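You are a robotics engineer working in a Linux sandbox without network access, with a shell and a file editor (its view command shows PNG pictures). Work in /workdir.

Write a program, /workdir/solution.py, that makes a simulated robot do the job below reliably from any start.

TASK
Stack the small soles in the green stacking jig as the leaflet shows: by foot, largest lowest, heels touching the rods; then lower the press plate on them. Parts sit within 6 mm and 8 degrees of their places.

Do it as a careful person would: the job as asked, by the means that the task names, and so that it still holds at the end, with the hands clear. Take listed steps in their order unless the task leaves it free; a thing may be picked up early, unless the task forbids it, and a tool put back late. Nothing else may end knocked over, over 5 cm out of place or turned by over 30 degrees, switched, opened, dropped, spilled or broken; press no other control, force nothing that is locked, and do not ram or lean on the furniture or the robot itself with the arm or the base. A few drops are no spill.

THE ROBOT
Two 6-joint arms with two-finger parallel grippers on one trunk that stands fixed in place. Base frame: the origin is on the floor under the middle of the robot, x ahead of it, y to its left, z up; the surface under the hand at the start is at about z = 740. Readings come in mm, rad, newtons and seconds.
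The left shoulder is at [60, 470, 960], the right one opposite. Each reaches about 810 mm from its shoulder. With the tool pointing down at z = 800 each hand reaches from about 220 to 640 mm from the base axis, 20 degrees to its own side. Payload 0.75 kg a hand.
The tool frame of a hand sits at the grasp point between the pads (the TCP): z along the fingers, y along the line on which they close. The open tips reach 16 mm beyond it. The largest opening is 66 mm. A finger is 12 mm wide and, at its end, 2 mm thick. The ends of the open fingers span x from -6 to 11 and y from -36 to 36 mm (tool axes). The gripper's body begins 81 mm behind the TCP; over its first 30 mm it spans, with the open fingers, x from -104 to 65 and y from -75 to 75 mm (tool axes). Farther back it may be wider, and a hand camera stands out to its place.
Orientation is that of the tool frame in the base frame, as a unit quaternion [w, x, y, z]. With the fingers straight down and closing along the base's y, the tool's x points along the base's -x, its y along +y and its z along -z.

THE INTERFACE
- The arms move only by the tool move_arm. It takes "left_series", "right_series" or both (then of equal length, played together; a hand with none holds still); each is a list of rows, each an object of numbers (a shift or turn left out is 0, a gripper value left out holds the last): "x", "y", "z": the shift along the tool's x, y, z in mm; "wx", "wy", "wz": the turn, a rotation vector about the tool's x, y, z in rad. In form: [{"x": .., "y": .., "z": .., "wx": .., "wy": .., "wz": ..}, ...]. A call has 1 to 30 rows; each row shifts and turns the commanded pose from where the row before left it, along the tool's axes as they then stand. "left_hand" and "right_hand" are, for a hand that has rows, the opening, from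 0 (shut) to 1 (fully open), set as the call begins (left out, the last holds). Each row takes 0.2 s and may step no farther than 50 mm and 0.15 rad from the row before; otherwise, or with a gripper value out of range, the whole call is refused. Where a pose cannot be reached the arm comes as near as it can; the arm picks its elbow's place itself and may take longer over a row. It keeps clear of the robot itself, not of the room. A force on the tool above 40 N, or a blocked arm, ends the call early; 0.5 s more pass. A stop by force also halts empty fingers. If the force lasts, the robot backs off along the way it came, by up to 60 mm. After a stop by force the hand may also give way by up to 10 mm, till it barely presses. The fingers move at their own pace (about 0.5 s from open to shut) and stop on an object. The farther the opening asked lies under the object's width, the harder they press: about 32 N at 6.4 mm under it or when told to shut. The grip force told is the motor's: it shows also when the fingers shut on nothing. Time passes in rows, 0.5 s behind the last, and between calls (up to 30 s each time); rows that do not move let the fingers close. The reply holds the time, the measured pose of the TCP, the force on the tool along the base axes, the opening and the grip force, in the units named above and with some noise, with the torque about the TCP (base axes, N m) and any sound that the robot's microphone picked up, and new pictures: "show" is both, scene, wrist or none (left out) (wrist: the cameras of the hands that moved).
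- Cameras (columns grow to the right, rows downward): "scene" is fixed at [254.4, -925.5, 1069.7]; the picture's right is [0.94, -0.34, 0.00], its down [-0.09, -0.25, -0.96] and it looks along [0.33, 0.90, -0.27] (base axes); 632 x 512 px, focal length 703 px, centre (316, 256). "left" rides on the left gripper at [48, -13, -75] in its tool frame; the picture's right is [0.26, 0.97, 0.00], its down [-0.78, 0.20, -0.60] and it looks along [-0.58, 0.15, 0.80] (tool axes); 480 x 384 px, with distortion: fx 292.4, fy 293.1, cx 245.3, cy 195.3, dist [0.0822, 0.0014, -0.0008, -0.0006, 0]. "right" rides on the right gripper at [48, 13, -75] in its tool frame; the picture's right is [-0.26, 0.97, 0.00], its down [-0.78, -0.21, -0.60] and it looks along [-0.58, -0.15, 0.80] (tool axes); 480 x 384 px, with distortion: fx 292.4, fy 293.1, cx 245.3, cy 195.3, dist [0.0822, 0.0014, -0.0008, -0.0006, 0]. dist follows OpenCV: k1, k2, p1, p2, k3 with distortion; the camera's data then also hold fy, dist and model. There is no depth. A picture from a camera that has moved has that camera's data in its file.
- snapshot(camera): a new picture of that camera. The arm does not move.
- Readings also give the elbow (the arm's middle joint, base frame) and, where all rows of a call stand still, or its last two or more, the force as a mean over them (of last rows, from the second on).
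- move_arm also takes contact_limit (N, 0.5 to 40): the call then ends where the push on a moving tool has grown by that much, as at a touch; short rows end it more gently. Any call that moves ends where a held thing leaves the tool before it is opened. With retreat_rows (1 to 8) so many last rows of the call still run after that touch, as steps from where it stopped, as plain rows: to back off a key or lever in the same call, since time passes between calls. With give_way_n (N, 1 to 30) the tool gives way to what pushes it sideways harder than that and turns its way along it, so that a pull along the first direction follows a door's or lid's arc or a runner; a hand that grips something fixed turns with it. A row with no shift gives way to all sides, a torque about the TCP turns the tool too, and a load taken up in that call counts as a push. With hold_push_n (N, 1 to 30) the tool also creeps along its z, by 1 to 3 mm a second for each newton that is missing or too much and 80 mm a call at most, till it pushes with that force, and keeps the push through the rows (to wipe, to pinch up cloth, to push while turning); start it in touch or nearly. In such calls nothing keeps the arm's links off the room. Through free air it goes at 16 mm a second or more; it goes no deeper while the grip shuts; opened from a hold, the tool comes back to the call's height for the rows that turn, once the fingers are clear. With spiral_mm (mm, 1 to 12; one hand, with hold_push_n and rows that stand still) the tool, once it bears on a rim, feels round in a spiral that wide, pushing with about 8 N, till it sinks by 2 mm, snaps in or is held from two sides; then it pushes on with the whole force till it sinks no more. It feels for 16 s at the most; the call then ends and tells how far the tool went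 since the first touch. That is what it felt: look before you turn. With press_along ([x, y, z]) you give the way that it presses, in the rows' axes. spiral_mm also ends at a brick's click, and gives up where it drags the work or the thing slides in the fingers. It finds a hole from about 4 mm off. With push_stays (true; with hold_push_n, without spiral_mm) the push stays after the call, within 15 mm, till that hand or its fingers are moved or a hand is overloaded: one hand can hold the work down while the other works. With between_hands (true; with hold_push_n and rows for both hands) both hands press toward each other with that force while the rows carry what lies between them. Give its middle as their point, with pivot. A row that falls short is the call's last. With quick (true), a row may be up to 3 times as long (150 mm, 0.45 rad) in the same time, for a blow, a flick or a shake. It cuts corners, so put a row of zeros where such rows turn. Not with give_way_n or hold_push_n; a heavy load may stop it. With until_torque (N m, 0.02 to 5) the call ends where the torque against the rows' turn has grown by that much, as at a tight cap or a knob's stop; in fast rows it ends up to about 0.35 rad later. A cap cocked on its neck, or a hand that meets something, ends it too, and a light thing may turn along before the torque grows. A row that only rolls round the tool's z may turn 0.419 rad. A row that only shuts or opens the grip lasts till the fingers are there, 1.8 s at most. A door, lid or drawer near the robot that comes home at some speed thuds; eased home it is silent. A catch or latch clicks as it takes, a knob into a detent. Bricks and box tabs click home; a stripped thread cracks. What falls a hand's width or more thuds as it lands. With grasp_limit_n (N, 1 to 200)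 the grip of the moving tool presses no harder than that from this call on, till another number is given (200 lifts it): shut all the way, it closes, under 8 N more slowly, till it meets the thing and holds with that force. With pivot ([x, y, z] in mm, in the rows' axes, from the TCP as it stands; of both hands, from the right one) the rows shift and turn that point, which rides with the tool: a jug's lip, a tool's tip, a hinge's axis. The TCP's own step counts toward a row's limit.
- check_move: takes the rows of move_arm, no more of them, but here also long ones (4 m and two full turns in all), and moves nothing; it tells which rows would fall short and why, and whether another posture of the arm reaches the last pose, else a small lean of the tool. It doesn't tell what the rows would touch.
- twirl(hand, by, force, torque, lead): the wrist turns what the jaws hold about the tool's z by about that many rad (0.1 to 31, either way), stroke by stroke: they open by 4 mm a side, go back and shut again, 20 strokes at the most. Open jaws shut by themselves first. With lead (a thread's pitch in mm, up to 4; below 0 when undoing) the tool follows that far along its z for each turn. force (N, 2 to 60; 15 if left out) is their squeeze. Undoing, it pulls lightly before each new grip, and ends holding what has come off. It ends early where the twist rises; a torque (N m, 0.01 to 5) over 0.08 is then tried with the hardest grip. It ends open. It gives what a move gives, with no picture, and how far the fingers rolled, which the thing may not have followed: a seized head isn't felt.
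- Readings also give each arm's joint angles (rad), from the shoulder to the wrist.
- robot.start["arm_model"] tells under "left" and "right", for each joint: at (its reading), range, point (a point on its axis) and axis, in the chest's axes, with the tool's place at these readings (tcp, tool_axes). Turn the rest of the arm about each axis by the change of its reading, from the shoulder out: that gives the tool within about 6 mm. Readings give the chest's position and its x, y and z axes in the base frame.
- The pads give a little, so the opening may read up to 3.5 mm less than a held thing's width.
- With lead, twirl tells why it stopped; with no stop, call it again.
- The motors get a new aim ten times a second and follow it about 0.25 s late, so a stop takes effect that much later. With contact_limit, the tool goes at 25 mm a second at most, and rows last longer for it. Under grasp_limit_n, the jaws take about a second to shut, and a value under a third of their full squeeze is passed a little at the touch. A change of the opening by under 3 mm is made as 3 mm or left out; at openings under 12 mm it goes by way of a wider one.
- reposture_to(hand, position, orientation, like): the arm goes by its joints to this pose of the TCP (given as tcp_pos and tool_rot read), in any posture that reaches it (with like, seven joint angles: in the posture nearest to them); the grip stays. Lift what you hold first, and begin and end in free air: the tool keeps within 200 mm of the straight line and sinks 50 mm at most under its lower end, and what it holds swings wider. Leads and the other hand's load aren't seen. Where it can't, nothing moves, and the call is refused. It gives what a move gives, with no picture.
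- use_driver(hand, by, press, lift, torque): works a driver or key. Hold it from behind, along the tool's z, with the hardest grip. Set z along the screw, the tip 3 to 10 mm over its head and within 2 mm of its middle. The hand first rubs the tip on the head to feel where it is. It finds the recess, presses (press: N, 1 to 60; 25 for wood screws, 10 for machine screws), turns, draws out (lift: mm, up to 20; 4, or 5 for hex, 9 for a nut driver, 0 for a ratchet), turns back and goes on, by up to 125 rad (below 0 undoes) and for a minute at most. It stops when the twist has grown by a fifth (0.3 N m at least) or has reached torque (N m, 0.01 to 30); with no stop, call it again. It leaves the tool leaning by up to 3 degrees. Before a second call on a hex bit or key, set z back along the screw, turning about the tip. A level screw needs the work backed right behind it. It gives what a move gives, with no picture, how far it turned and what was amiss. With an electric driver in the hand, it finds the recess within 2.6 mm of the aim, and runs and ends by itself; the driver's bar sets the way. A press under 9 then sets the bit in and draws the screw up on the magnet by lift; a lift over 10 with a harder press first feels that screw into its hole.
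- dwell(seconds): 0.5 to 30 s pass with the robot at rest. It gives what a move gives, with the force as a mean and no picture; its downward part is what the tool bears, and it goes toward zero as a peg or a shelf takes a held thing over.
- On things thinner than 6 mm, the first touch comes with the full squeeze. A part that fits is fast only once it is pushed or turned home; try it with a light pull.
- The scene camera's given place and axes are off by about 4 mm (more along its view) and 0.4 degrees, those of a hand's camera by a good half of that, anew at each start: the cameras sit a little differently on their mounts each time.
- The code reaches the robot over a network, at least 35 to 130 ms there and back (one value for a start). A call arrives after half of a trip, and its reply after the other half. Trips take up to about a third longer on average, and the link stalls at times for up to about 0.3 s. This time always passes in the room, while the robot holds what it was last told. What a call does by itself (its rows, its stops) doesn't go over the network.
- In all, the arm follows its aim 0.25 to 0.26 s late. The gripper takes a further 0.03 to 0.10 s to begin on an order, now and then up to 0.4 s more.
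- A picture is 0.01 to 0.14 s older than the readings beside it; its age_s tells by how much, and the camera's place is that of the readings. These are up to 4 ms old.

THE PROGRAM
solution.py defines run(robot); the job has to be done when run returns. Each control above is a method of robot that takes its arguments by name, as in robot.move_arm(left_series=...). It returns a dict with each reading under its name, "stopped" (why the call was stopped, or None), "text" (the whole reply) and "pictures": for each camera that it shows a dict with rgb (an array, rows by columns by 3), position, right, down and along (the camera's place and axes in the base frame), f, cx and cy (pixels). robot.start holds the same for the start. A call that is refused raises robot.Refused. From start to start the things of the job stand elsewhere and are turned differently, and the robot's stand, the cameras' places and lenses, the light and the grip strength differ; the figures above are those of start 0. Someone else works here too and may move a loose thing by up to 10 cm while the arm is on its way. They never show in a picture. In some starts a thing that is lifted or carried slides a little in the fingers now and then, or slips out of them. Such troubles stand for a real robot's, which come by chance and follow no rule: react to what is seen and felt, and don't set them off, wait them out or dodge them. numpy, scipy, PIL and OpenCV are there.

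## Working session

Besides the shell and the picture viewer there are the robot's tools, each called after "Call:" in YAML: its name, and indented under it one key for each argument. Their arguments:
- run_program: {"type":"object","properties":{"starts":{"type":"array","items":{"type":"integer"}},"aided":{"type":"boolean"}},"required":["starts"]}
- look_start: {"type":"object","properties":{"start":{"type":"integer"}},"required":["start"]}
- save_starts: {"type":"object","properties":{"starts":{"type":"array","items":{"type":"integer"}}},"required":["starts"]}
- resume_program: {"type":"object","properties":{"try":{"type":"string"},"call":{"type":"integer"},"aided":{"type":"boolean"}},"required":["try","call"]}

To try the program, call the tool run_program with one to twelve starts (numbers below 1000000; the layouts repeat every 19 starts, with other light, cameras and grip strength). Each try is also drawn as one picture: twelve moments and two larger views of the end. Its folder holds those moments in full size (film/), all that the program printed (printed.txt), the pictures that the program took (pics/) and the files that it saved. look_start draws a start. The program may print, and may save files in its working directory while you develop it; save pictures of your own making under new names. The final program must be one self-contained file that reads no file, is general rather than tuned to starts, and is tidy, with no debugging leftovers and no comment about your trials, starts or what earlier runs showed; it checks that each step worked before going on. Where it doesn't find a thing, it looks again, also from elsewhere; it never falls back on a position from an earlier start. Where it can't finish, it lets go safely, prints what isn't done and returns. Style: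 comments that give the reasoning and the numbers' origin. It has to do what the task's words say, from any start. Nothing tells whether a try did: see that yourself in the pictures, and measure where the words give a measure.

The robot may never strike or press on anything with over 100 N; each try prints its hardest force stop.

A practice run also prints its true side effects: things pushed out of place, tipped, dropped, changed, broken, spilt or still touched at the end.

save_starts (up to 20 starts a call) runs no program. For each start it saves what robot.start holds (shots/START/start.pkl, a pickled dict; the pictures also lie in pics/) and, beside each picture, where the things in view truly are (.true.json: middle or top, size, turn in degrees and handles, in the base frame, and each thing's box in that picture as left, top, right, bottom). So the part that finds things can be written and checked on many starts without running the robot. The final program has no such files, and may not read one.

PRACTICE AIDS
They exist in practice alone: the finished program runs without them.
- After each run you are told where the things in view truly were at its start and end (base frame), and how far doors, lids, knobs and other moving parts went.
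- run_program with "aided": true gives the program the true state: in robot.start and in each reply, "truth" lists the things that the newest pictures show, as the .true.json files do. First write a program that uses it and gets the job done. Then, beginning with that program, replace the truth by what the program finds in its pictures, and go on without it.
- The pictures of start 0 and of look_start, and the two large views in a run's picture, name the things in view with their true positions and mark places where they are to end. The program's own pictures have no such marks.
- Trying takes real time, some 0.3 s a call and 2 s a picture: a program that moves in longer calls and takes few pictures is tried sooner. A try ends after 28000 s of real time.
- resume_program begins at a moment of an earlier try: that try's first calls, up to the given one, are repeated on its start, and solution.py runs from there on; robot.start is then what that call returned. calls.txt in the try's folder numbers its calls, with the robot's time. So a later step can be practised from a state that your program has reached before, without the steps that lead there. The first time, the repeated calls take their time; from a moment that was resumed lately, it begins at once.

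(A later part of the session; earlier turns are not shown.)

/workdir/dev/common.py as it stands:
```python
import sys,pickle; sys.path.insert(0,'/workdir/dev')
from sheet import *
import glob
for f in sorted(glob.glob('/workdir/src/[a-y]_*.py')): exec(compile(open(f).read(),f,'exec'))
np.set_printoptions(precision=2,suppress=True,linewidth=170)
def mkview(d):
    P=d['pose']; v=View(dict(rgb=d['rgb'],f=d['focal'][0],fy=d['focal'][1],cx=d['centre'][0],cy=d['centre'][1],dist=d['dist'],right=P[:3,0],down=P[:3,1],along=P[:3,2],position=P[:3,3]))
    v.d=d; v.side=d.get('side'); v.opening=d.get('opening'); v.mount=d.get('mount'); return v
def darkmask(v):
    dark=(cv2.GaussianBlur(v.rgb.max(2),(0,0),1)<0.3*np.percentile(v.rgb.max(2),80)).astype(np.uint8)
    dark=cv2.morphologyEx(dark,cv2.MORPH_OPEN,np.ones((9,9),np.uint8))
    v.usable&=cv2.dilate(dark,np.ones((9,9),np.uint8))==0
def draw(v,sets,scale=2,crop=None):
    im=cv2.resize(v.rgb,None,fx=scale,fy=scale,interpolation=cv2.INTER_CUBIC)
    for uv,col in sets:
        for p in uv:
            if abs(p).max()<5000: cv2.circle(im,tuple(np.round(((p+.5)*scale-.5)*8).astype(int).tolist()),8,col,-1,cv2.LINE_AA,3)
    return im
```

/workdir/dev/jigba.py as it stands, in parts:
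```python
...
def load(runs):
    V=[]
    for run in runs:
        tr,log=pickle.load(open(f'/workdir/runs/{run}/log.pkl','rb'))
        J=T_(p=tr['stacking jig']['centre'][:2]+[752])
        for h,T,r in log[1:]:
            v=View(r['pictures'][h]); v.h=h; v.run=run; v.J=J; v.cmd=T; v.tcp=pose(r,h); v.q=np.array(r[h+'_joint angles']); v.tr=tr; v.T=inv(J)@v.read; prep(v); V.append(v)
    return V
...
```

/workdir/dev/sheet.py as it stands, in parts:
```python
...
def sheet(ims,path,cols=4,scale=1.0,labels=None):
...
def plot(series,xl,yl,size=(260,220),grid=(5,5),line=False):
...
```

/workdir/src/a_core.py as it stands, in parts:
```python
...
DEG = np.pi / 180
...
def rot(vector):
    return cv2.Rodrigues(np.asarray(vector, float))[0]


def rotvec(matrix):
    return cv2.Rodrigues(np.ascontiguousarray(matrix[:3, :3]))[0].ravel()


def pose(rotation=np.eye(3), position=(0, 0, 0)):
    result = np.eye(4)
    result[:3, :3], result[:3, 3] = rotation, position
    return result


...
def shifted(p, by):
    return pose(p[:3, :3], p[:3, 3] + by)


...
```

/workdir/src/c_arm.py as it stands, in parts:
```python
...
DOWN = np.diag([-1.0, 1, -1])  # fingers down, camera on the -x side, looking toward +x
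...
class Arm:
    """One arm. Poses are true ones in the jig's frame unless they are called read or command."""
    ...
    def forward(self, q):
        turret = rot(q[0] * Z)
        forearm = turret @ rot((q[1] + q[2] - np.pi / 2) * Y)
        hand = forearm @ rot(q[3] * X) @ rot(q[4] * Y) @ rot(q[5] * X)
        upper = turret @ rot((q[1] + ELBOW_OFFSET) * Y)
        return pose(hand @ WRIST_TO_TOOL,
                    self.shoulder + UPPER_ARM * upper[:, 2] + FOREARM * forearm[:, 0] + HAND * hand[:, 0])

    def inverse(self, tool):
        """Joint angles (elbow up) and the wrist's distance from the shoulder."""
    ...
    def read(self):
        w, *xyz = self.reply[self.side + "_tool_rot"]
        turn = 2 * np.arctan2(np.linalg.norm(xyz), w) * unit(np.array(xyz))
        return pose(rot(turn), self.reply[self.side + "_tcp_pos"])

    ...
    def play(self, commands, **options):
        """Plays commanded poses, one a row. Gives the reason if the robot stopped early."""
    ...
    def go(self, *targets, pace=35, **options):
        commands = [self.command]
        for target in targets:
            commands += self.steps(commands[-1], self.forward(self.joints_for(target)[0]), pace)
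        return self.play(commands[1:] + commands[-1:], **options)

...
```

View /workdir/v/a.png

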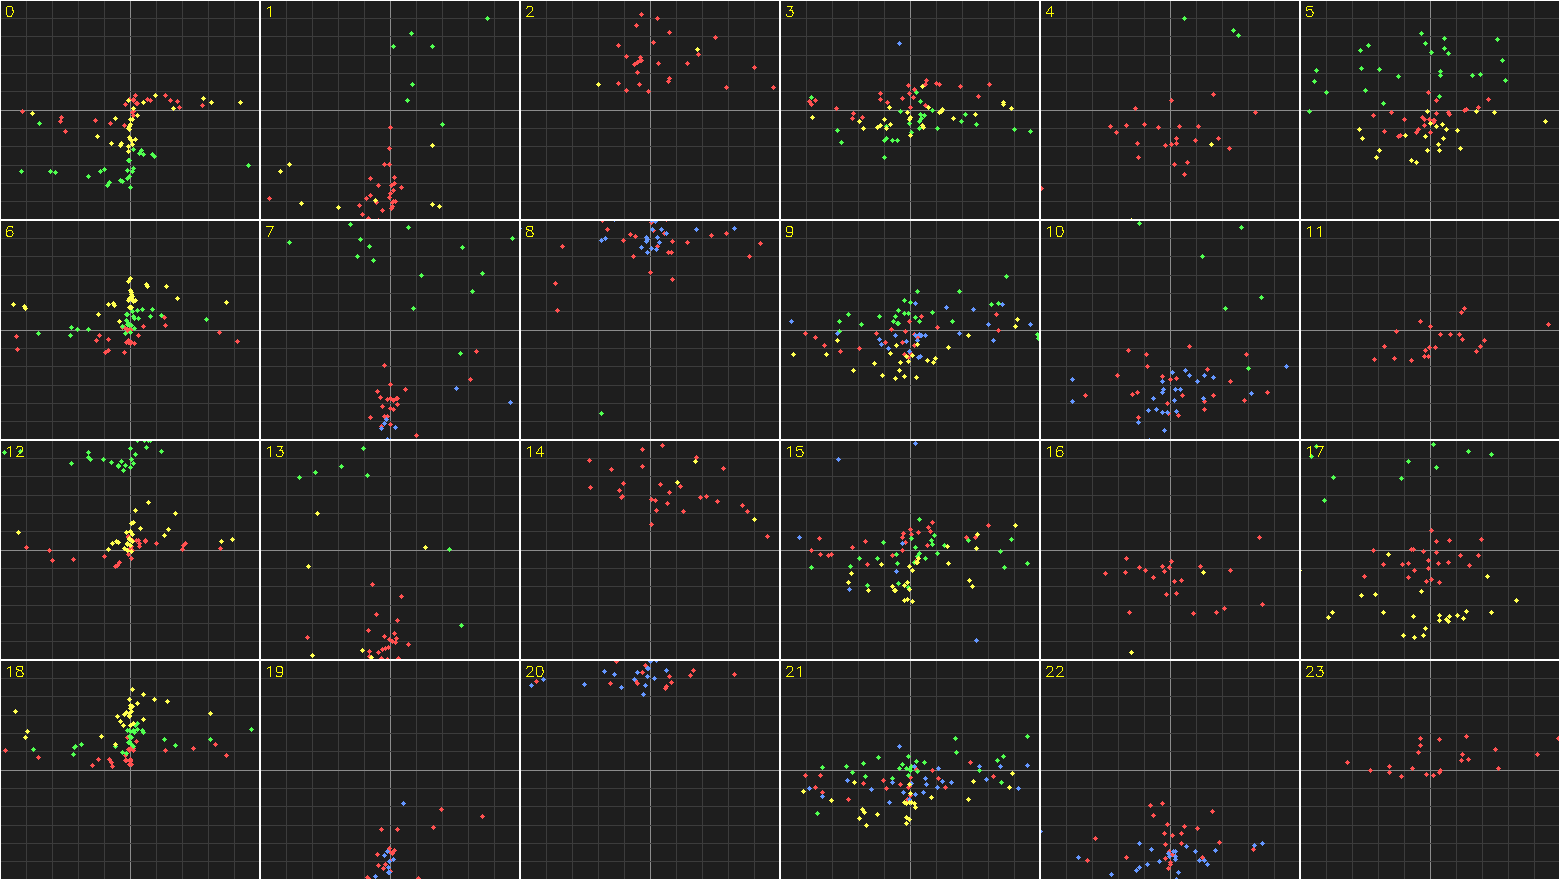

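```bash
cd /workdir && cat > /tmp/a.py <<'E'
exec(open('/workdir/dev/common.py').read())
np.set_printoptions(precision=1,suppress=True,linewidth=200,floatmode='fixed')
L=[l for l in pickle.load(open(f'/workdir/runs/007_start0/log.pkl','rb')) if l[0]=='left']
a=Arm.__new__(Arm); a.shoulder=np.zeros(3)
for g in (0,2):
  prev=None
  for l in L[g*30:g*30+30]:
    C=a.forward(l[2]); R=a.forward(l[3]); H=rot(l[2][0]*Z)
    d=H.T@(R[:3,3]-C[:3,3])
    print(l[1],'%5.1f'%l[7],'dq',1e3*(l[2]-prev) if prev is not None else '','lag',1e3*(l[2]-l[3]),'err',d,'' if l[4] is None else 1e3*(l[4]-l[3]))
    prev=l[2]
E
python3 /tmp/a.py
```

```text
0   9.6 dq  lag [ -4.4 -10.4  24.1  12.0 -17.1  -4.9] err [0.9 0.1 1.1] 
1  10.8 dq [ 19.4 -13.6   9.4 -72.8  37.2   7.3] lag [  1.1 -23.9  31.6   3.9 -11.4  -1.3] err [ 2.8 -1.4 -4.1] 
2  11.7 dq [-16.3  13.3  -8.2   0.1 -48.3 -11.1] lag [ -2.0 -10.6  31.0   3.3 -27.4  -1.5] err [0.3 0.5 3.2] 
3  12.9 dq [-19.0 -22.3  21.1 -20.7   8.3  61.6] lag [ -0.4 -32.5  24.2   1.5 -13.0   1.3] err [  0.3  -0.1 -11.3] 
4  13.7 dq [ 32.2  12.2   2.2 -14.9 -33.1  41.8] lag [  0.6 -20.6  25.0  -2.4 -21.4   4.7] err [-0.4  0.1 -4.4] [ 0.2 -1.5  1.5 -0.3 -2.8  0.3]
5  17.6 dq [ -4.2 -28.0   6.5  49.5  31.1  22.9] lag [ -3.9 -24.0   6.2   8.3   4.1   1.8] err [  0.7   0.6 -11.8] 
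6  18.4 dq [-31.5   5.1  -5.3 -51.0  25.2   8.3] lag [ -0.9 -21.2   5.4  -1.7  -1.1   0.8] err [ -0.4   0.9 -10.4] 
7  19.7 dq [ 11.1 -12.5  19.1  17.9   2.0  -6.1] lag [  0.7 -29.6  15.2   6.5  -4.5  -4.3] err [  0.5  -1.7 -12.1] 
8  20.5 dq [-18.9  24.8   4.0  45.9 -36.9   1.6] lag [ -5.8  -4.8  18.5  11.2 -12.1  -2.5] err [1.3 1.0 2.8] 
9  21.8 dq [-10.6 -26.9  13.1  41.0  56.3 -38.5] lag [ -3.0 -26.0  11.6   8.1   2.2  -3.8] err [  1.2   0.0 -11.2] [ 0.0 -1.9  1.9  0.0 -0.0  0.0]
10  25.2 dq [-4.5 -9.9  2.9  8.8 13.4 -8.7] lag [ -3.8 -28.5  14.4   3.8  -0.7  -6.9] err [  1.2   1.3 -11.7] 
11  26.5 dq [ -5.7   2.8   6.1  18.5 -14.0  -0.7] lag [ -2.8 -26.3  23.1   7.1 -17.6  -2.7] err [-0.2  0.2 -7.8] 
12  27.4 dq [  7.9  -1.5   1.8 -19.0   6.9  16.8] lag [  4.1 -25.2  21.1  -1.0  -9.8   2.8] err [ 1.1 -2.1 -7.7] 
13  28.7 dq [  6.5   7.7   3.2 -10.2  10.7 -11.5] lag [  3.9 -18.3  26.0  -2.2 -10.4  -6.0] err [ 2.5 -1.7 -2.5] 
14  29.5 dq [  6.6  -8.7   6.5 -13.4  -5.0  -7.3] lag [  2.7 -23.3  19.9   2.6  -9.1  -7.2] err [ 1.1 -2.0 -7.0] [-0.1 -1.0  3.6 -0.1 -2.5 -2.2]
15  33.4 dq [  3.8  -6.4  -2.1 -19.8  -9.5  -3.2] lag [  2.6 -27.3  12.6   2.3  -4.6  -0.8] err [  0.1  -1.9 -11.4] 
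16  34.2 dq [-7.9  2.7 -2.4  9.0  6.2 -2.8] lag [ -4.3 -25.2  14.7   8.1  -7.8  -2.6] err [ 0.1  0.7 -9.6] 
17  35.5 dq [  7.3   2.6   6.2  -6.3   1.7 -12.1] lag [  1.7 -18.8   6.2   3.2   0.5  -5.9] err [ 0.3 -1.6 -8.6] 
18  36.4 dq [  9.9  -5.1  -4.9 -17.1  -9.7  10.5] lag [  2.4 -25.0   7.3   0.3  -9.4   4.8] err [ -1.8  -1.4 -11.6] 
19  37.6 dq [ 4.0 -7.4 -2.5 -3.2  6.6 -1.8] lag [  3.0 -30.2   6.9   2.8  -4.6  -0.6] err [ -1.2  -2.2 -14.6] [ 0.2 -0.9 -3.0 -0.2  1.2  0.2]
20  41.1 dq [ 0.7  2.7  1.8 -2.2 -0.8 -2.1] lag [  2.9 -27.0  13.4   0.8  -7.9  -3.5] err [ -0.3  -1.7 -10.9] 
21  42.4 dq [-3.1 -2.4 -1.7 -3.0 -3.0  1.2] lag [ -0.7 -30.9  17.7   2.1 -14.2  -2.8] err [ -0.8  -0.0 -11.8] 
22  43.2 dq [3.8 2.2 2.3 4.1 1.6 6.7] lag [  1.8 -24.2  12.8   6.6  -4.3   2.5] err [ 0.5 -2.3 -9.6] 
23  44.4 dq [ 1.5  0.0 -3.4 -0.2 -4.6 -5.9] lag [  2.7 -24.9  12.3   5.6  -3.9  -1.9] err [  0.4  -2.6 -10.2] 
24  45.3 dq [ 0.0  2.3 -1.6  4.3  0.4 -5.6] lag [  2.9 -22.7  13.0   6.9  -8.4  -5.3] err [-0.2 -3.0 -8.7] [ 0.3 -2.0 -0.3 -0.2 -0.5 -1.7]
25  49.2 dq [ 3.7 -0.8 -1.6  5.6 -6.0  3.7] lag [  2.9 -22.0  13.5   6.9 -14.7  -1.1] err [-1.3 -3.0 -8.2] 
26  50.1 dq [-2.5 -0.9 -2.1  5.5 -1.8  7.6] lag [ -0.3 -20.7   7.8   7.2  -6.2  -0.0] err [-0.7 -1.3 -9.2] 
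27  51.3 dq [ 1.0  1.5  0.2 -3.1 -1.7  7.1] lag [  1.6 -20.0  10.3   1.2  -9.1   0.1] err [-0.7 -1.1 -8.1] 
28  52.3 dq [-2.4  3.9  2.1 -2.2  2.3 -1.9] lag [ -1.5 -15.0   8.6   4.6  -4.6  -2.8] err [ 0.0 -0.1 -5.8] 
29  53.5 dq [-0.9  0.0 -3.9 -0.1  7.5 -3.4] lag [ -2.5 -14.9   5.0   4.5   2.6  -6.2] err [ 0.7  0.5 -6.9] [ 0.0 -0.1 -1.1 -0.0  1.2  0.0]
0 108.5 dq  lag [  257.7 -1032.8  1751.9   -45.1  -623.9  1924.5] err [ 261.2 -143.0    1.8] 
1 109.3 dq [-26.4   4.6  -9.5   4.6 -29.5  15.2] lag [  231.7 -1052.7  1782.2   -48.7  -658.6  1929.4] err [ 259.1 -127.8   -1.4] 
2 110.2 dq [-15.9  -2.1  -0.4 -21.3 -51.7  45.4] lag [  213.8 -1065.4  1809.6   -95.4  -723.8  1935.6] err [ 252.1 -108.6    0.2] 
3 111.4 dq [ 18.1  27.3 -11.5  47.1  46.6  33.4] lag [  226.5 -1019.2  1745.7    19.3  -700.6  1943.4] err [ 243.9 -134.9    0.4] 
4 112.3 dq [-16.9  -2.2  -6.3  -6.7 -34.8 -82.1] lag [  204.6 -1024.7  1745.2   -22.1  -739.2  1903.9] err [ 238.3 -114.2   -1.7] [  0.1 -10.0  21.2   1.9 -15.1  -0.6]
5 115.7 dq [  4.9   8.2  -4.5  40.1  -5.7 -33.5] lag [  208.8 -1009.2  1725.0    18.0  -739.0  1883.0] err [ 234.7 -123.2   -0.9] 
6 116.6 dq [ 23.7  -4.6  -9.8 -56.0  60.9  56.0] lag [  232.5 -1011.4  1708.7   -35.9  -672.0  1938.3] err [ 241.1 -128.3   -4.9] 
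7 117.8 dq [  6.5 -14.5  19.4 -47.6 -32.3 -11.2] lag [  244.1 -1038.5  1752.9  -119.3  -689.7  1969.0] err [ 246.5 -121.2   -3.9] 
8 118.9 dq [-10.2  -5.8  29.4 -38.9  12.4 -68.2] lag [  241.2 -1067.8  1818.1  -152.0  -627.3  1969.7] err [ 272.4 -117.1   -1.1] 
9 119.8 dq [-25.7 -12.5  21.6  39.5  39.2 -46.5] lag [  214.8 -1101.3  1880.4  -102.2  -613.0  1921.7] err [ 289.2 -110.0   -0.7] [  0.1   8.9 -20.2   0.3   9.4  -0.1]
10 123.6 dq [ 3.6 -1.2 -1.7  8.3 -7.7  0.5] lag [  219.1 -1052.2  1823.3   -98.7  -608.3  1928.7] err [ 284.6 -112.6   12.2] 
11 124.8 dq [ -4.8  -2.2   0.7 -13.7  -9.0  -3.2] lag [  213.6 -1094.5  1863.3  -117.7  -622.6  1920.8] err [ 285.7 -106.3   -0.3] 
12 125.7 dq [ -0.5   6.0   2.9   2.5  14.8 -12.1] lag [  213.2 -1082.7  1848.5  -106.1  -587.8  1920.4] err [ 291.6 -108.6    0.2] 
13 126.9 dq [ -7.9  -2.1  -7.3   2.2   2.9 -14.7] lag [  206.1 -1110.4  1895.2  -104.0  -619.4  1907.7] err [ 289.1 -104.6   -1.6] 
14 127.7 dq [  4.3   1.1  -1.5  16.7  14.2 -11.2] lag [  210.7 -1105.4  1893.7   -71.1  -614.1  1906.0] err [ 288.8 -113.1    0.1] [  0.8 -23.4  43.3  -2.1 -22.1  -1.3]
15 131.6 dq [-6.7  8.3 -6.9 10.3 -7.5 -5.6] lag [  200.8 -1074.0  1886.8   -57.7  -632.1  1896.5] err [ 285.5 -109.5   14.9] 
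16 132.5 dq [  1.1   8.5 -10.0 -13.5   8.8  -4.2] lag [  196.0 -1076.6  1876.9   -70.9  -609.9  1891.8] err [ 286.8 -104.7    8.6] 
17 133.7 dq [-4.2  9.3 -4.7  8.6 18.6 10.5] lag [  188.8 -1051.3  1803.8   -39.5  -555.0  1891.9] err [ 288.3 -106.1   -1.2] 
18 134.5 dq [ 4.2  4.5  6.1 -9.2  5.1 12.1] lag [  193.2 -1013.0  1795.4   -39.6  -522.3  1898.9] err [ 296.3 -109.9   18.1] 
19 135.8 dq [  7.8   8.1   8.1 -16.1  -4.9  -1.7] lag [  200.5 -1015.0  1767.7   -47.2  -517.0  1903.1] err [ 294.1 -112.3    5.1] [  1.0   9.7 -18.5  -2.2  10.6   1.1]
20 139.3 dq [ 3.1 -0.6 -1.9 -7.7 -3.4  4.5] lag [  203.2 -1028.8  1790.5   -61.0  -532.5  1908.7] err [ 293.0 -111.4    4.2] 
21 140.5 dq [-3.8 -2.7 -1.5  0.5 -2.2  6.1] lag [  198.8 -1022.6  1769.6   -64.7  -520.4  1914.4] err [ 293.0 -108.2    2.7] 
22 141.3 dq [-2.3  0.5  2.2  6.9  6.0 -5.8] lag [  196.9 -1033.4  1787.5   -54.4  -510.4  1908.1] err [ 297.5 -109.4    1.3] 
23 142.6 dq [ 2.3  1.4 -0.6 -7.6 -5.3  4.0] lag [  199.3 -1028.6  1805.0   -64.4  -531.4  1909.3] err [ 295.8 -108.9    9.2] 
24 143.4 dq [-3.3 -1.5 -2.0  3.9 -2.3 -6.6] lag [  195.9 -1046.3  1805.6   -63.4  -532.3  1900.0] err [ 294.7 -107.0   -0.6] [  0.4  25.7 -77.0  -0.6  37.2  -1.7]
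25 147.3 dq [-1.0 -1.4  1.7 -2.9  3.1  0.6] lag [  194.8 -1061.5  1839.6   -67.3  -539.7  1906.8] err [ 297.5 -105.9    0.7] 
26 148.6 dq [ 3.1  1.9 -0.7 -0.2 -0.5  5.9] lag [  198.3 -1020.1  1808.1   -67.3  -526.9  1914.8] err [ 297.6 -108.1   16.0] 
27 149.8 dq [-2.9 -0.6  0.3 -1.0  1.6 -0.0] lag [  194.3 -1074.7  1871.4   -66.7  -552.2  1908.6] err [ 298.4 -105.9    2.0] 
28 150.6 dq [-0.7  1.5 -1.4  1.7  3.7 -5.9] lag [  194.6 -1080.9  1882.5   -62.9  -555.2  1902.1] err [ 298.4 -106.8    1.1] 
29 151.9 dq [-1.4  3.6  3.7  7.9 -7.3  5.2] lag [  192.8 -1078.1  1886.2   -50.1  -567.3  1900.4] err [ 297.6 -107.9    2.6] [ 0.9 -0.8  0.0 -2.1  0.7  0.6]
```

```bash
cd /workdir && cat > dev/exp_short.py <<'E'

import pickle
def tl(p,yaw=0,pitch=0,roll=0): return pose(rot(yaw*DEG*Z)@DOWN@rot(pitch*DEG*Y)@rot(roll*DEG*X),p)
def run(robot):
    np.set_printoptions(precision=1,suppress=True,linewidth=200,floatmode='fixed')
    rng=np.random.default_rng(1); out=open('out.txt','w')
    A={h:Arm(robot,h) for h in ('left','right')}
    for a in A.values():
        a.park=tl(np.array([280,420*a.sign,1020])); a.go(a.park)
    a=A['left']
    def err(T):
        R=a.read(); return np.r_[T[:3,3]-R[:3,3],rotvec(T[:3,:3]@R[:3,:3].T)]
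    def show(tag,T):
        e=err(T); t=a.reply['text']
        print(tag,e[:3],e[3:]/DEG,a.reply['stopped'],a.reply['left_force'],t[:t.find('time_s')][:300].replace('\n',' '),file=out)
    for r in (560,580,590,594,597,600,603,606,615,590,560,500):
        T=tl([60+r*.7071,470-r*.7071,870]); T[:2,3]=np.array([60,470])+np.sqrt(r*r-110**2)*np.array([.7071,-.7071])
        a.go(T); show('r%d'%r,T)
    print(a.reply['text'],file=out)
    a.command=a.read()
    for k in range(12):
        r=rng.uniform(400,590); h=rng.uniform(.2,.9)
        T=tl([60+r*np.cos(h),470-r*np.sin(h),880],rng.uniform(-40,40)+180*(k>5),rng.uniform(0,15)*(1-2*(k<=5)))
        if a.inverse(T)[1]>594: continue
        a.go(shifted(T,40*Z),T); off=np.zeros(6); show('s%d %d'%(k,a.inverse(T)[1]),T)
        for i in range(5):
            off+=err(T); C=pose(rot(off[3:])@T[:3,:3],T[:3,3]+off[:3]); a.play([C]); show('   ',T)
    a.go(a.park)
E
cat src/a_core.py src/b_jig.py src/c_arm.py dev/exp_short.py > solution.py
```

```text
(no output)
```

Call:
run_program:
  starts: [0]
  aided: true

```text
start 0: the program ran to its end; ended at 109 s after 87 calls; force stops 0; side effects: none; picture: runs/008_start0/film.png
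truly, at the start (base frame, mm): red-dot right sole middle [570.0, 400.0, 758.0], turned 36.0 degrees; yellow-dot left sole middle [578.0, 261.0, 758.0], turned -91.0 degrees; green-dot right sole middle [564.0, 173.0, 758.0], turned -89.0 degrees; blue-dot left sole middle [456.0, 266.0, 758.0], turned -1.0 degrees; green-dot left sole middle [564.0, -233.0, 758.0], turned -90.0 degrees; yellow-dot right sole middle [579.0, -321.0, 758.0], turned -87.0 degrees; red-dot left sole middle [573.0, -429.0, 758.0], turned 89.0 degrees; blue-dot right sole middle [390.0, 212.0, 758.0], turned -178.0 degrees; press plate middle [409.0, -315.0, 773.0], turned -92.0 degrees; press plate board middle [509.0, -319.0, 748.0], turned -92.0 degrees; stacking jig middle [540.0, -30.0, 796.0], turned -90.0 degrees; sole board middle [508.0, 258.0, 744.0], turned -87.0 degrees; stacking leaflet middle [780.0, -51.0, 873.0], turned -89.0 degrees
truly, at the end (base frame, mm): red-dot right sole middle [570.0, 400.0, 758.0], turned 36.0 degrees; yellow-dot left sole middle [578.0, 261.0, 758.0], turned -91.0 degrees; green-dot right sole middle [564.0, 173.0, 758.0], turned -89.0 degrees; blue-dot left sole middle [456.0, 266.0, 758.0], turned -1.0 degrees; green-dot left sole middle [564.0, -233.0, 758.0], turned -90.0 degrees; yellow-dot right sole middle [579.0, -321.0, 758.0], turned -87.0 degrees; red-dot left sole middle [573.0, -429.0, 758.0], turned 89.0 degrees; blue-dot right sole middle [390.0, 212.0, 758.0], turned -178.0 degrees; press plate middle [409.0, -315.0, 773.0], turned -92.0 degrees; press plate board middle [509.0, -319.0, 748.0], turned -92.0 degrees; sole board middle [508.0, 258.0, 744.0], turned -87.0 degrees
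```

```bash
cd /workdir && cut -c1-420 runs/008_start0/out.txt
```

```text
r560 [-0.2  0.3 -0.9] [ 0.5 -0.1  0.2] None [-5.1, 5.1, -0.7] 
r580 [-1.3  1.0 -1.0] [ 0.5 -0.2 -0.0] None [-6.4, 5.5, -1.4] 
r590 [-1.6  1.7 -2.2] [ 0.5 -0.2 -0.0] None [-5.8, 6.0, -0.6] 
r594 [-0.9  1.0 -2.5] [ 0.5 -0.2 -0.0] None [-6.9, 7.0, -0.7] 
r597 [-1.0  1.2 -3.2] [ 0.5 -0.2 -0.0] None [-6.7, 6.7, 0.0] 
r600 [-0.8  0.7 -2.6] [ 0.3 -0.2  0.0] None [-5.2, 5.9, -0.5] 
r603 [-0.6  1.0 -2.3] [ 0.3 -0.2  0.0] None [-4.8, 5.7, -0.7] 
r606 [ 0.4 -0.2 -1.8] [ 0.5 -0.1 -0.0] None [-2.7, 2.4, -0.1] 
r615 [ 6.9 -6.7 -1.3] [ 0.3 -0.2  0.0] None [-2.0, 2.3, 0.0] 
r590 [ 3.1 -2.9 17.4] [-1.4 -1.9 -0.1] None [1.4, -1.6, -1.8] 
r560 [1.9 2.0 9.2] [-0.6 -1.1 -0.1] None [6.4, -6.7, -0.3] 
r500 [1.8 1.7 7.2] [-0.3 -0.9 -0.2] None [4.7, -5.3, -1.1] 
time_s: 20.3
left_tcp_pos: [403.1, 123.4, 862.8]
left_tool_rot: [-0.008, -0.002, 1.0, 0.003]
left_force: [4.7, -5.3, -1.1]
left_ft_torque: [0.03, 0.1, 0.02]
left_opening: 66.0
left_grip_force: 0.0
left_joint angles: [0.787, 0.581, 0.0, 1.386, 0.007, 1.192, 0.787]
left_elbow: [211.1, 318.0, 1177.7]
right_tcp_pos: [279.1, -417.9, 1018.0]
right_tool_rot: [-0.003, 0.001, 1.0, 0.003]
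right_force: [0.9, 1.0, -0.3]
right_ft_torque: [-0.03, -0.01, 0.01]
right_opening: 66.0
right_grip_force: 0.0
right_joint angles: [0.229, -0.431, 0.0, 2.135, 0.005, 1.443, 0.229]
right_elbow: [-9.0, -486.1, 1257.2]
left joints allow a turn about the tool's z of: [3.84, -2.269]
chest position: [-0.1, 0.1, 959.9]
chest axes: [[1.0, 0.0, 0.0], [0.0, 1.0, 0.0], [0.0, 0.0, 1.0]]
s0 465 [ -3.2  -0.6 -12.1] [ 1.0  1.2 -0.2] None [0.1, -0.2, 0.1] 
    [-0.3 -0.4  0.1] [0.1 0.2 0.1] None [-0.8, 1.9, -0.4] 
    [ 0.0 -0.3  0.5] [-0.0  0.2  0.2] None [-0.5, 2.1, 0.6] 
    [ 1.9 -1.1  2.3] [-0.3 -0.5 -0.0] None [-2.3, 4.7, -0.1] 
    [ 1.4 -0.6  1.4] [-0.4 -0.4 -0.2] None [-2.5, 2.1, -0.1] 
    [0.5 0.6 0.6] [-0.2 -0.2  0.2] None [-1.6, 2.1, 0.3] 
s1 462 [ -2.4   0.4 -13.4] [1.2 1.2 0.5] None [0.1, 0.0, 2.1] 
    [-0.2 -0.6  2.1] [ 0.1 -0.2 -0.1] None [-2.5, 1.5, -0.5] 
    [ 0.2 -0.1  2.5] [-0.3  0.0 -0.1] None [-1.5, 0.8, -0.2] 
    [0.6 0.4 2.5] [-0.2 -0.2 -0.2] None [-0.5, -0.5, -0.5] 
    [1.8 0.1 2.8] [-0.4 -0.6  0.1] None [1.5, -1.0, -1.1] 
    [0.6 0.1 2.6] [-0.2 -0.3  0.2] None [2.4, -1.6, -1.4] 
s2 495 [ -3.3  -0.0 -13.6] [1.1 1.1 0.2] None [1.3, 0.6, 1.4] 
    [ 0.1 -0.1  0.4] [0.5 0.1 0.1] None [0.7, 0.5, 2.2] 
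    [ 2.0 -0.4  4.2] [-0.1 -0.5 -0.1] None [-3.3, 1.5, -0.3] 
    [ 1.9 -0.4  4.1] [-0.4 -0.5 -0.1] None [-3.2, 1.4, -0.4] 
    [-0.2  0.6  2.2] [-0.3 -0.1 -0.2] None [-4.2, 1.2, -1.9] 
    [-0.2  1.1  2.0] [-0.2 -0.1  0.2] None [1.4, -0.5, -0.6] 
s3 457 [ -2.7  -0.4 -13.9] [ 1.1  1.2 -0.0] None [1.7, 0.4, 1.0] 
    [-0.8 -0.3  2.3] [0.1 0.2 0.3] None [-0.5, -0.3, 1.2] 
    [ 1.1 -1.3  3.1] [-0.3 -0.3  0.1] None [-2.2, 2.4, 0.2] 
    [ 1.9 -1.0  2.3] [-0.4 -0.4 -0.3] None [-2.5, 2.4, -0.4] 
    [ 0.8  0.6 -0.1] [-0.3 -0.4  0.2] None [-1.3, -0.3, -1.0] 
    [-0.7  1.3 -0.2] [ 0.0  0.1 -0.2] None [0.6, -1.3, 0.9] 
s4 428 [ -2.2   1.6 -12.6] [1.3 1.2 0.2] None [0.2, 0.0, 1.5] 
    [-0.5 -0.8  1.1] [ 0.2 -0.1  0.1] None [0.6, 0.4, 1.3] 
    [-0.2 -0.9  1.6] [-0.1 -0.0 -0.1] None [0.1, 0.7, 0.5] 
    [0.7 0.4 1.7] [-0.2 -0.2  0.1] None [-0.7, 0.8, -0.7] 
    [0.8 0.2 1.7] [-0.2 -0.2 -0.0] None [-1.0, 0.6, -0.1] 
    [ 2.0 -0.3  1.9] [-0.5 -0.6 -0.1] None [-1.3, 1.3, -1.8] 
s5 508 [ -1.9   2.8 -15.6] [1.2 0.8 0.5] None [1.3, -0.5, 2.1] 
    [-0.6 -0.8  1.4] [ 0.2  0.2 -0.2] None [-1.5, 1.2, 0.3] 
    [ 0.3 -1.0  3.6] [-0.1 -0.1 -0.5] None [-1.3, 0.9, 0.7] 
    [ 1.3 -1.2  4.0] [-0.3 -0.5  0.3] None [-3.8, 1.9, -1.7] 
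    [1.3 0.3 1.2] [-0.4 -0.5  0.3] None [-1.5, 0.4, -0.8] 
    [-1.0  2.2  0.9] [0.1 0.2 0.1] None [3.0, -1.5, 0.1] 
s6 584 [ -3.4  -0.1 -14.3] [0.9 1.3 0.2] None [0.8, -0.4, 2.2] 
    [-0.4 -1.6  2.2] [-0.1 -0.3  0.2] None [-3.1, 3.7, -0.4] 
    [1.6 0.6 2.0] [-0.2 -0.3 -0.3] None [-5.8, 4.7, 0.1] 
    [1.5 0.8 2.0] [-0.1 -0.3 -0.0] None [0.0, -0.7, 0.4] 
    [1.0 1.3 0.5] [-0.1 -0.1  0.2] None [-3.1, 2.6, -0.1] 
    [0.0 0.5 0.6] [ 0.0 -0.1  0.1] None [4.5, -3.2, 0.7] 
s7 443 [ -3.0   0.9 -13.2] [0.9 1.5 0.3] None [0.5, -0.2, 1.3] 
    [ 0.3 -0.1  0.0] [0.1 0.2 0.1] None [-0.3, 0.2, 1.4] 
    [ 0.8 -0.6  2.0] [ 0.0 -0.4  0.0] None [-1.6, 2.4, 0.8] 
    [ 1.2 -2.0  2.1] [-0.4 -0.6  0.0] None [-1.8, 1.5, 0.2] 
    [ 0.4 -2.4  2.2] [-0.5 -0.4 -0.4] None [-1.7, 2.5, 0.5] 
    [ 0.1 -0.2  2.0] [-0.2 -0.0 -0.2] None [-0.8, 2.9, -0.1] 
s8 503 [ -2.8   2.5 -15.4] [1.1 1.2 0.3] None [-0.3, 0.0, 2.5] 
    [-0.6 -1.0  0.9] [-0.1  0.3 -0.2] None [0.1, 0.7, 1.4] 
    [-0.1 -1.6  1.6] [-0.3  0.1 -0.2] None [-1.0, 2.1, -0.2] 
    [ 0.7 -1.3  2.1] [-0.2 -0.2  0.1] None [-1.5, 1.6, 0.0] 
    [ 1.3 -1.4  1.5] [-0.4 -0.4 -0.0] None [-3.2, 2.6, -0.2] 
    [ 1.4 -0.3  1.3] [-0.0 -0.4  0.1] None [-3.1, 2.9, -0.5] 
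s9 422 [ -2.5   1.9 -12.9] [0.9 1.6 0.2] None [0.5, -0.4, 1.6] 
    [-0.3  0.6  1.1] [ 0.1 -0.1  0.3] None [0.3, -0.6, 0.7] 
    [-0.1  0.4  1.9] [-0.0 -0.2  0.1] None [0.4, -0.9, 0.6] 
    [ 0.4 -0.1  2.1] [-0.2 -0.4 -0.0] None [0.3, 0.0, 0.0] 
    [ 1.0 -1.5  4.1] [-0.2 -0.4 -0.0] None [3.3, -3.4, -1.5] 
    [ 2.1 -2.3  4.0] [-0.4 -0.6 -0.0] None [0.9, -0.8, -2.5] 
s10 527 [ -0.5   1.0 -14.4] [1.3 1.2 0.5] None [-0.1, -1.0, 1.8] 
    [ 0.4 -1.1  4.3] [-0.5 -0.3  0.2] None [-4.3, 4.8, -0.1] 
    [-0.3 -0.2  3.4] [-0.4 -0.1 -0.0] None [-0.1, -0.6, 0.5] 
    [-0.3 -0.2  3.3] [-0.4 -0.1 -0.0] None [-2.2, 1.0, -0.5] 
    [ 0.6 -0.0  4.7] [-0.2 -0.4 -0.3] None [4.0, -5.3, -1.0] 
    [ 2.3 -1.0  5.0] [-0.4 -0.7 -0.3] None [0.5, -0.3, -2.6] 
s11 539 [ -2.4  -0.6 -14.1] [1.3 1.0 0.4] None [1.2, -0.8, 2.4] 
    [ 0.8 -0.3  2.2] [-0.3 -0.0 -0.1] None [-1.7, 1.9, 0.6] 
    [ 1.0 -0.5  2.6] [-0.5 -0.2 -0.1] None [-6.2, 4.2, -1.4] 
    [1.8 0.9 2.5] [-0.1 -0.5 -0.3] None [-2.0, 1.9, -1.1] 
    [1.5 1.2 2.3] [-0.1 -0.5  0.3] None [-1.9, 1.3, -0.7] 
    [-1.1 -0.0  1.7] [-0.2  0.2  0.1] None [0.1, -0.2, 0.1] 
```

```bash
cd /workdir && cat > dev/exp_fric.py <<'E'

import pickle
def tl(p,yaw=0,pitch=0,roll=0): return pose(rot(yaw*DEG*Z)@DOWN@rot(pitch*DEG*Y)@rot(roll*DEG*X),p)
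def run(robot):
    log=[]
    A={h:Arm(robot,h) for h in ('left','right')}
    for a in A.values():
        a.park=tl(np.array([280,420*a.sign,1020])); a.go(a.park)
    for a,p,yaw,pit in [(A['left'],(470,90,890),180,-10),(A['right'],(400,300,870),0,0)]:
            T=tl(np.array(p)*[1,a.sign,1],yaw,pit); a.go(T)
            q=a.inverse(a.command)[0]; print(a.inverse(T))
            for d in [1]*12+[-1]*24+[1]*24+[-1]*12:
                q=q+d*np.array([1,2,-2,1.5,1.5,1.5])*1e-3
                a.play([a.forward(q)])
                log.append((a.side,q.copy(),a.inverse(a.read())[0],a.reply[a.side+'_joint angles']))
            a.go(a.park)
    pickle.dump(log,open('log.pkl','wb'))
E
cat src/a_core.py src/b_jig.py src/c_arm.py dev/exp_fric.py > solution.py
```

```text
(no output)
```

Call:
run_program:
  starts: [0,26]
  aided: true

```text
start 0: the program ran to its end; ended at 144 s after 150 calls; force stops 0; side effects: none; picture: runs/009_start0/film.png
truly, at the start (base frame, mm): red-dot right sole middle [570.0, 400.0, 758.0], turned 36.0 degrees; yellow-dot left sole middle [578.0, 261.0, 758.0], turned -91.0 degrees; green-dot right sole middle [564.0, 173.0, 758.0], turned -89.0 degrees; blue-dot left sole middle [456.0, 266.0, 758.0], turned -1.0 degrees; green-dot left sole middle [564.0, -233.0, 758.0], turned -90.0 degrees; yellow-dot right sole middle [579.0, -321.0, 758.0], turned -87.0 degrees; red-dot left sole middle [573.0, -429.0, 758.0], turned 89.0 degrees; blue-dot right sole middle [390.0, 212.0, 758.0], turned -178.0 degrees; press plate middle [409.0, -315.0, 773.0], turned -92.0 degrees; press plate board middle [509.0, -319.0, 748.0], turned -92.0 degrees; stacking jig middle [540.0, -30.0, 796.0], turned -90.0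 degrees; sole board middle [508.0, 258.0, 744.0], turned -87.0 degrees; stacking leaflet middle [780.0, -51.0, 873.0], turned -89.0 degrees
truly, at the end (base frame, mm): red-dot right sole middle [570.0, 400.0, 758.0], turned 36.0 degrees; yellow-dot left sole middle [578.0, 261.0, 758.0], turned -91.0 degrees; green-dot right sole middle [564.0, 173.0, 758.0], turned -89.0 degrees; blue-dot left sole middle [456.0, 266.0, 758.0], turned -1.0 degrees; green-dot left sole middle [564.0, -233.0, 758.0], turned -90.0 degrees; yellow-dot right sole middle [579.0, -321.0, 758.0], turned -87.0 degrees; red-dot left sole middle [573.0, -429.0, 758.0], turned 89.0 degrees; blue-dot right sole middle [390.0, 212.0, 758.0], turned -178.0 degrees; press plate middle [409.0, -315.0, 773.0], turned -92.0 degrees; press plate board middle [509.0, -319.0, 748.0], turned -92.0 degrees; sole board middle [508.0, 258.0, 744.0], turned -87.0 degrees
(array([-0.7071307 ,  1.00644412,  0.5092642 , -0.11506954,  1.75792229,
        2.42051475]), np.float64(598.4834321240273))
(array([0.46364761, 0.24580859, 1.91466334, 0.        , 0.98112073,
       0.46364761]), np.float64(395.6438929138171))

start 26: the program ran to its end; ended at 129 s after 150 calls; force stops 0; side effects: none; picture: runs/009_start26/film.png
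truly, at the start (base frame, mm): red-dot right sole middle [508.0, 401.0, 758.0], turned -87.0 degrees; yellow-dot left sole middle [520.0, 310.0, 758.0], turned -94.0 degrees; green-dot right sole middle [502.0, 223.0, 758.0], turned -92.0 degrees; blue-dot left sole middle [398.0, 320.0, 758.0], turned -4.0 degrees; green-dot left sole middle [506.0, -178.0, 758.0], turned 89.0 degrees; yellow-dot right sole middle [527.0, -296.0, 758.0], turned -81.0 degrees; red-dot left sole middle [522.0, -388.0, 758.0], turned -89.0 degrees; blue-dot right sole middle [330.0, 270.0, 758.0], turned 179.0 degrees; press plate middle [348.0, -329.0, 773.0], turned -76.0 degrees; press plate board middle [457.0, -302.0, 748.0], turned -86.0 degrees; stacking jig middle [490.0, 20.0, 796.0], turned -90.0 degrees; sole board middle [450.0, 310.0, 744.0], turned -90.0 degrees; stacking leaflet middle [744.0, 51.0, 873.0], turned -87.0 degrees
truly, at the end (base frame, mm): red-dot right sole middle [508.0, 401.0, 758.0], turned -87.0 degrees; yellow-dot left sole middle [520.0, 310.0, 758.0], turned -94.0 degrees; green-dot right sole middle [502.0, 223.0, 758.0], turned -92.0 degrees; blue-dot left sole middle [398.0, 320.0, 758.0], turned -4.0 degrees; green-dot left sole middle [506.0, -178.0, 758.0], turned 89.0 degrees; yellow-dot right sole middle [527.0, -296.0, 758.0], turned -81.0 degrees; red-dot left sole middle [522.0, -388.0, 758.0], turned -89.0 degrees; blue-dot right sole middle [330.0, 270.0, 758.0], turned 179.0 degrees; press plate middle [348.0, -329.0, 773.0], turned -76.0 degrees; sole board middle [450.0, 310.0, 744.0], turned -90.0 degrees; press plate board middle [457.0, -302.0, 748.0], turned -86.0 degrees
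(array([-0.7071307 ,  1.00644412,  0.5092642 , -0.11506954,  1.75792229,
        2.42051475]), np.float64(598.4834321240273))
(array([0.46364761, 0.24580859, 1.91466334, 0.        , 0.98112073,
       0.46364761]), np.float64(395.6438929138171))
```

```bash
cd /workdir && cat > /tmp/a.py <<'E'
exec(open('/workdir/dev/common.py').read())
ims=[]
for r,(run,side) in enumerate([(a,b) for a in sorted(glob.glob('/workdir/runs/009*')) for b in('left','right')]):
    L=[l for l in pickle.load(open(f'{run}/log.pkl','rb')) if l[0]==side]
    c=np.array([l[1] for l in L]); q=np.array([l[2] for l in L]); J=np.array([l[3] for l in L])[:,[0,1,3,4,5,6]]*([-1,1,1,-1,1,-1] if side=='left' else 1)
    for j in range(6):
        m=c[:,j].mean()
        ims.append(plot([(1e3*(c[:,j]-m),1e3*(q[:,j]-m)),(1e3*(c[:,j]-m),1e3*(J[:,j]-m))],(-30,30),(-30,30),line=True))
sheet(ims,'v/a.png',6)
E
python3 /tmp/a.py
```

```text
(no output)
```

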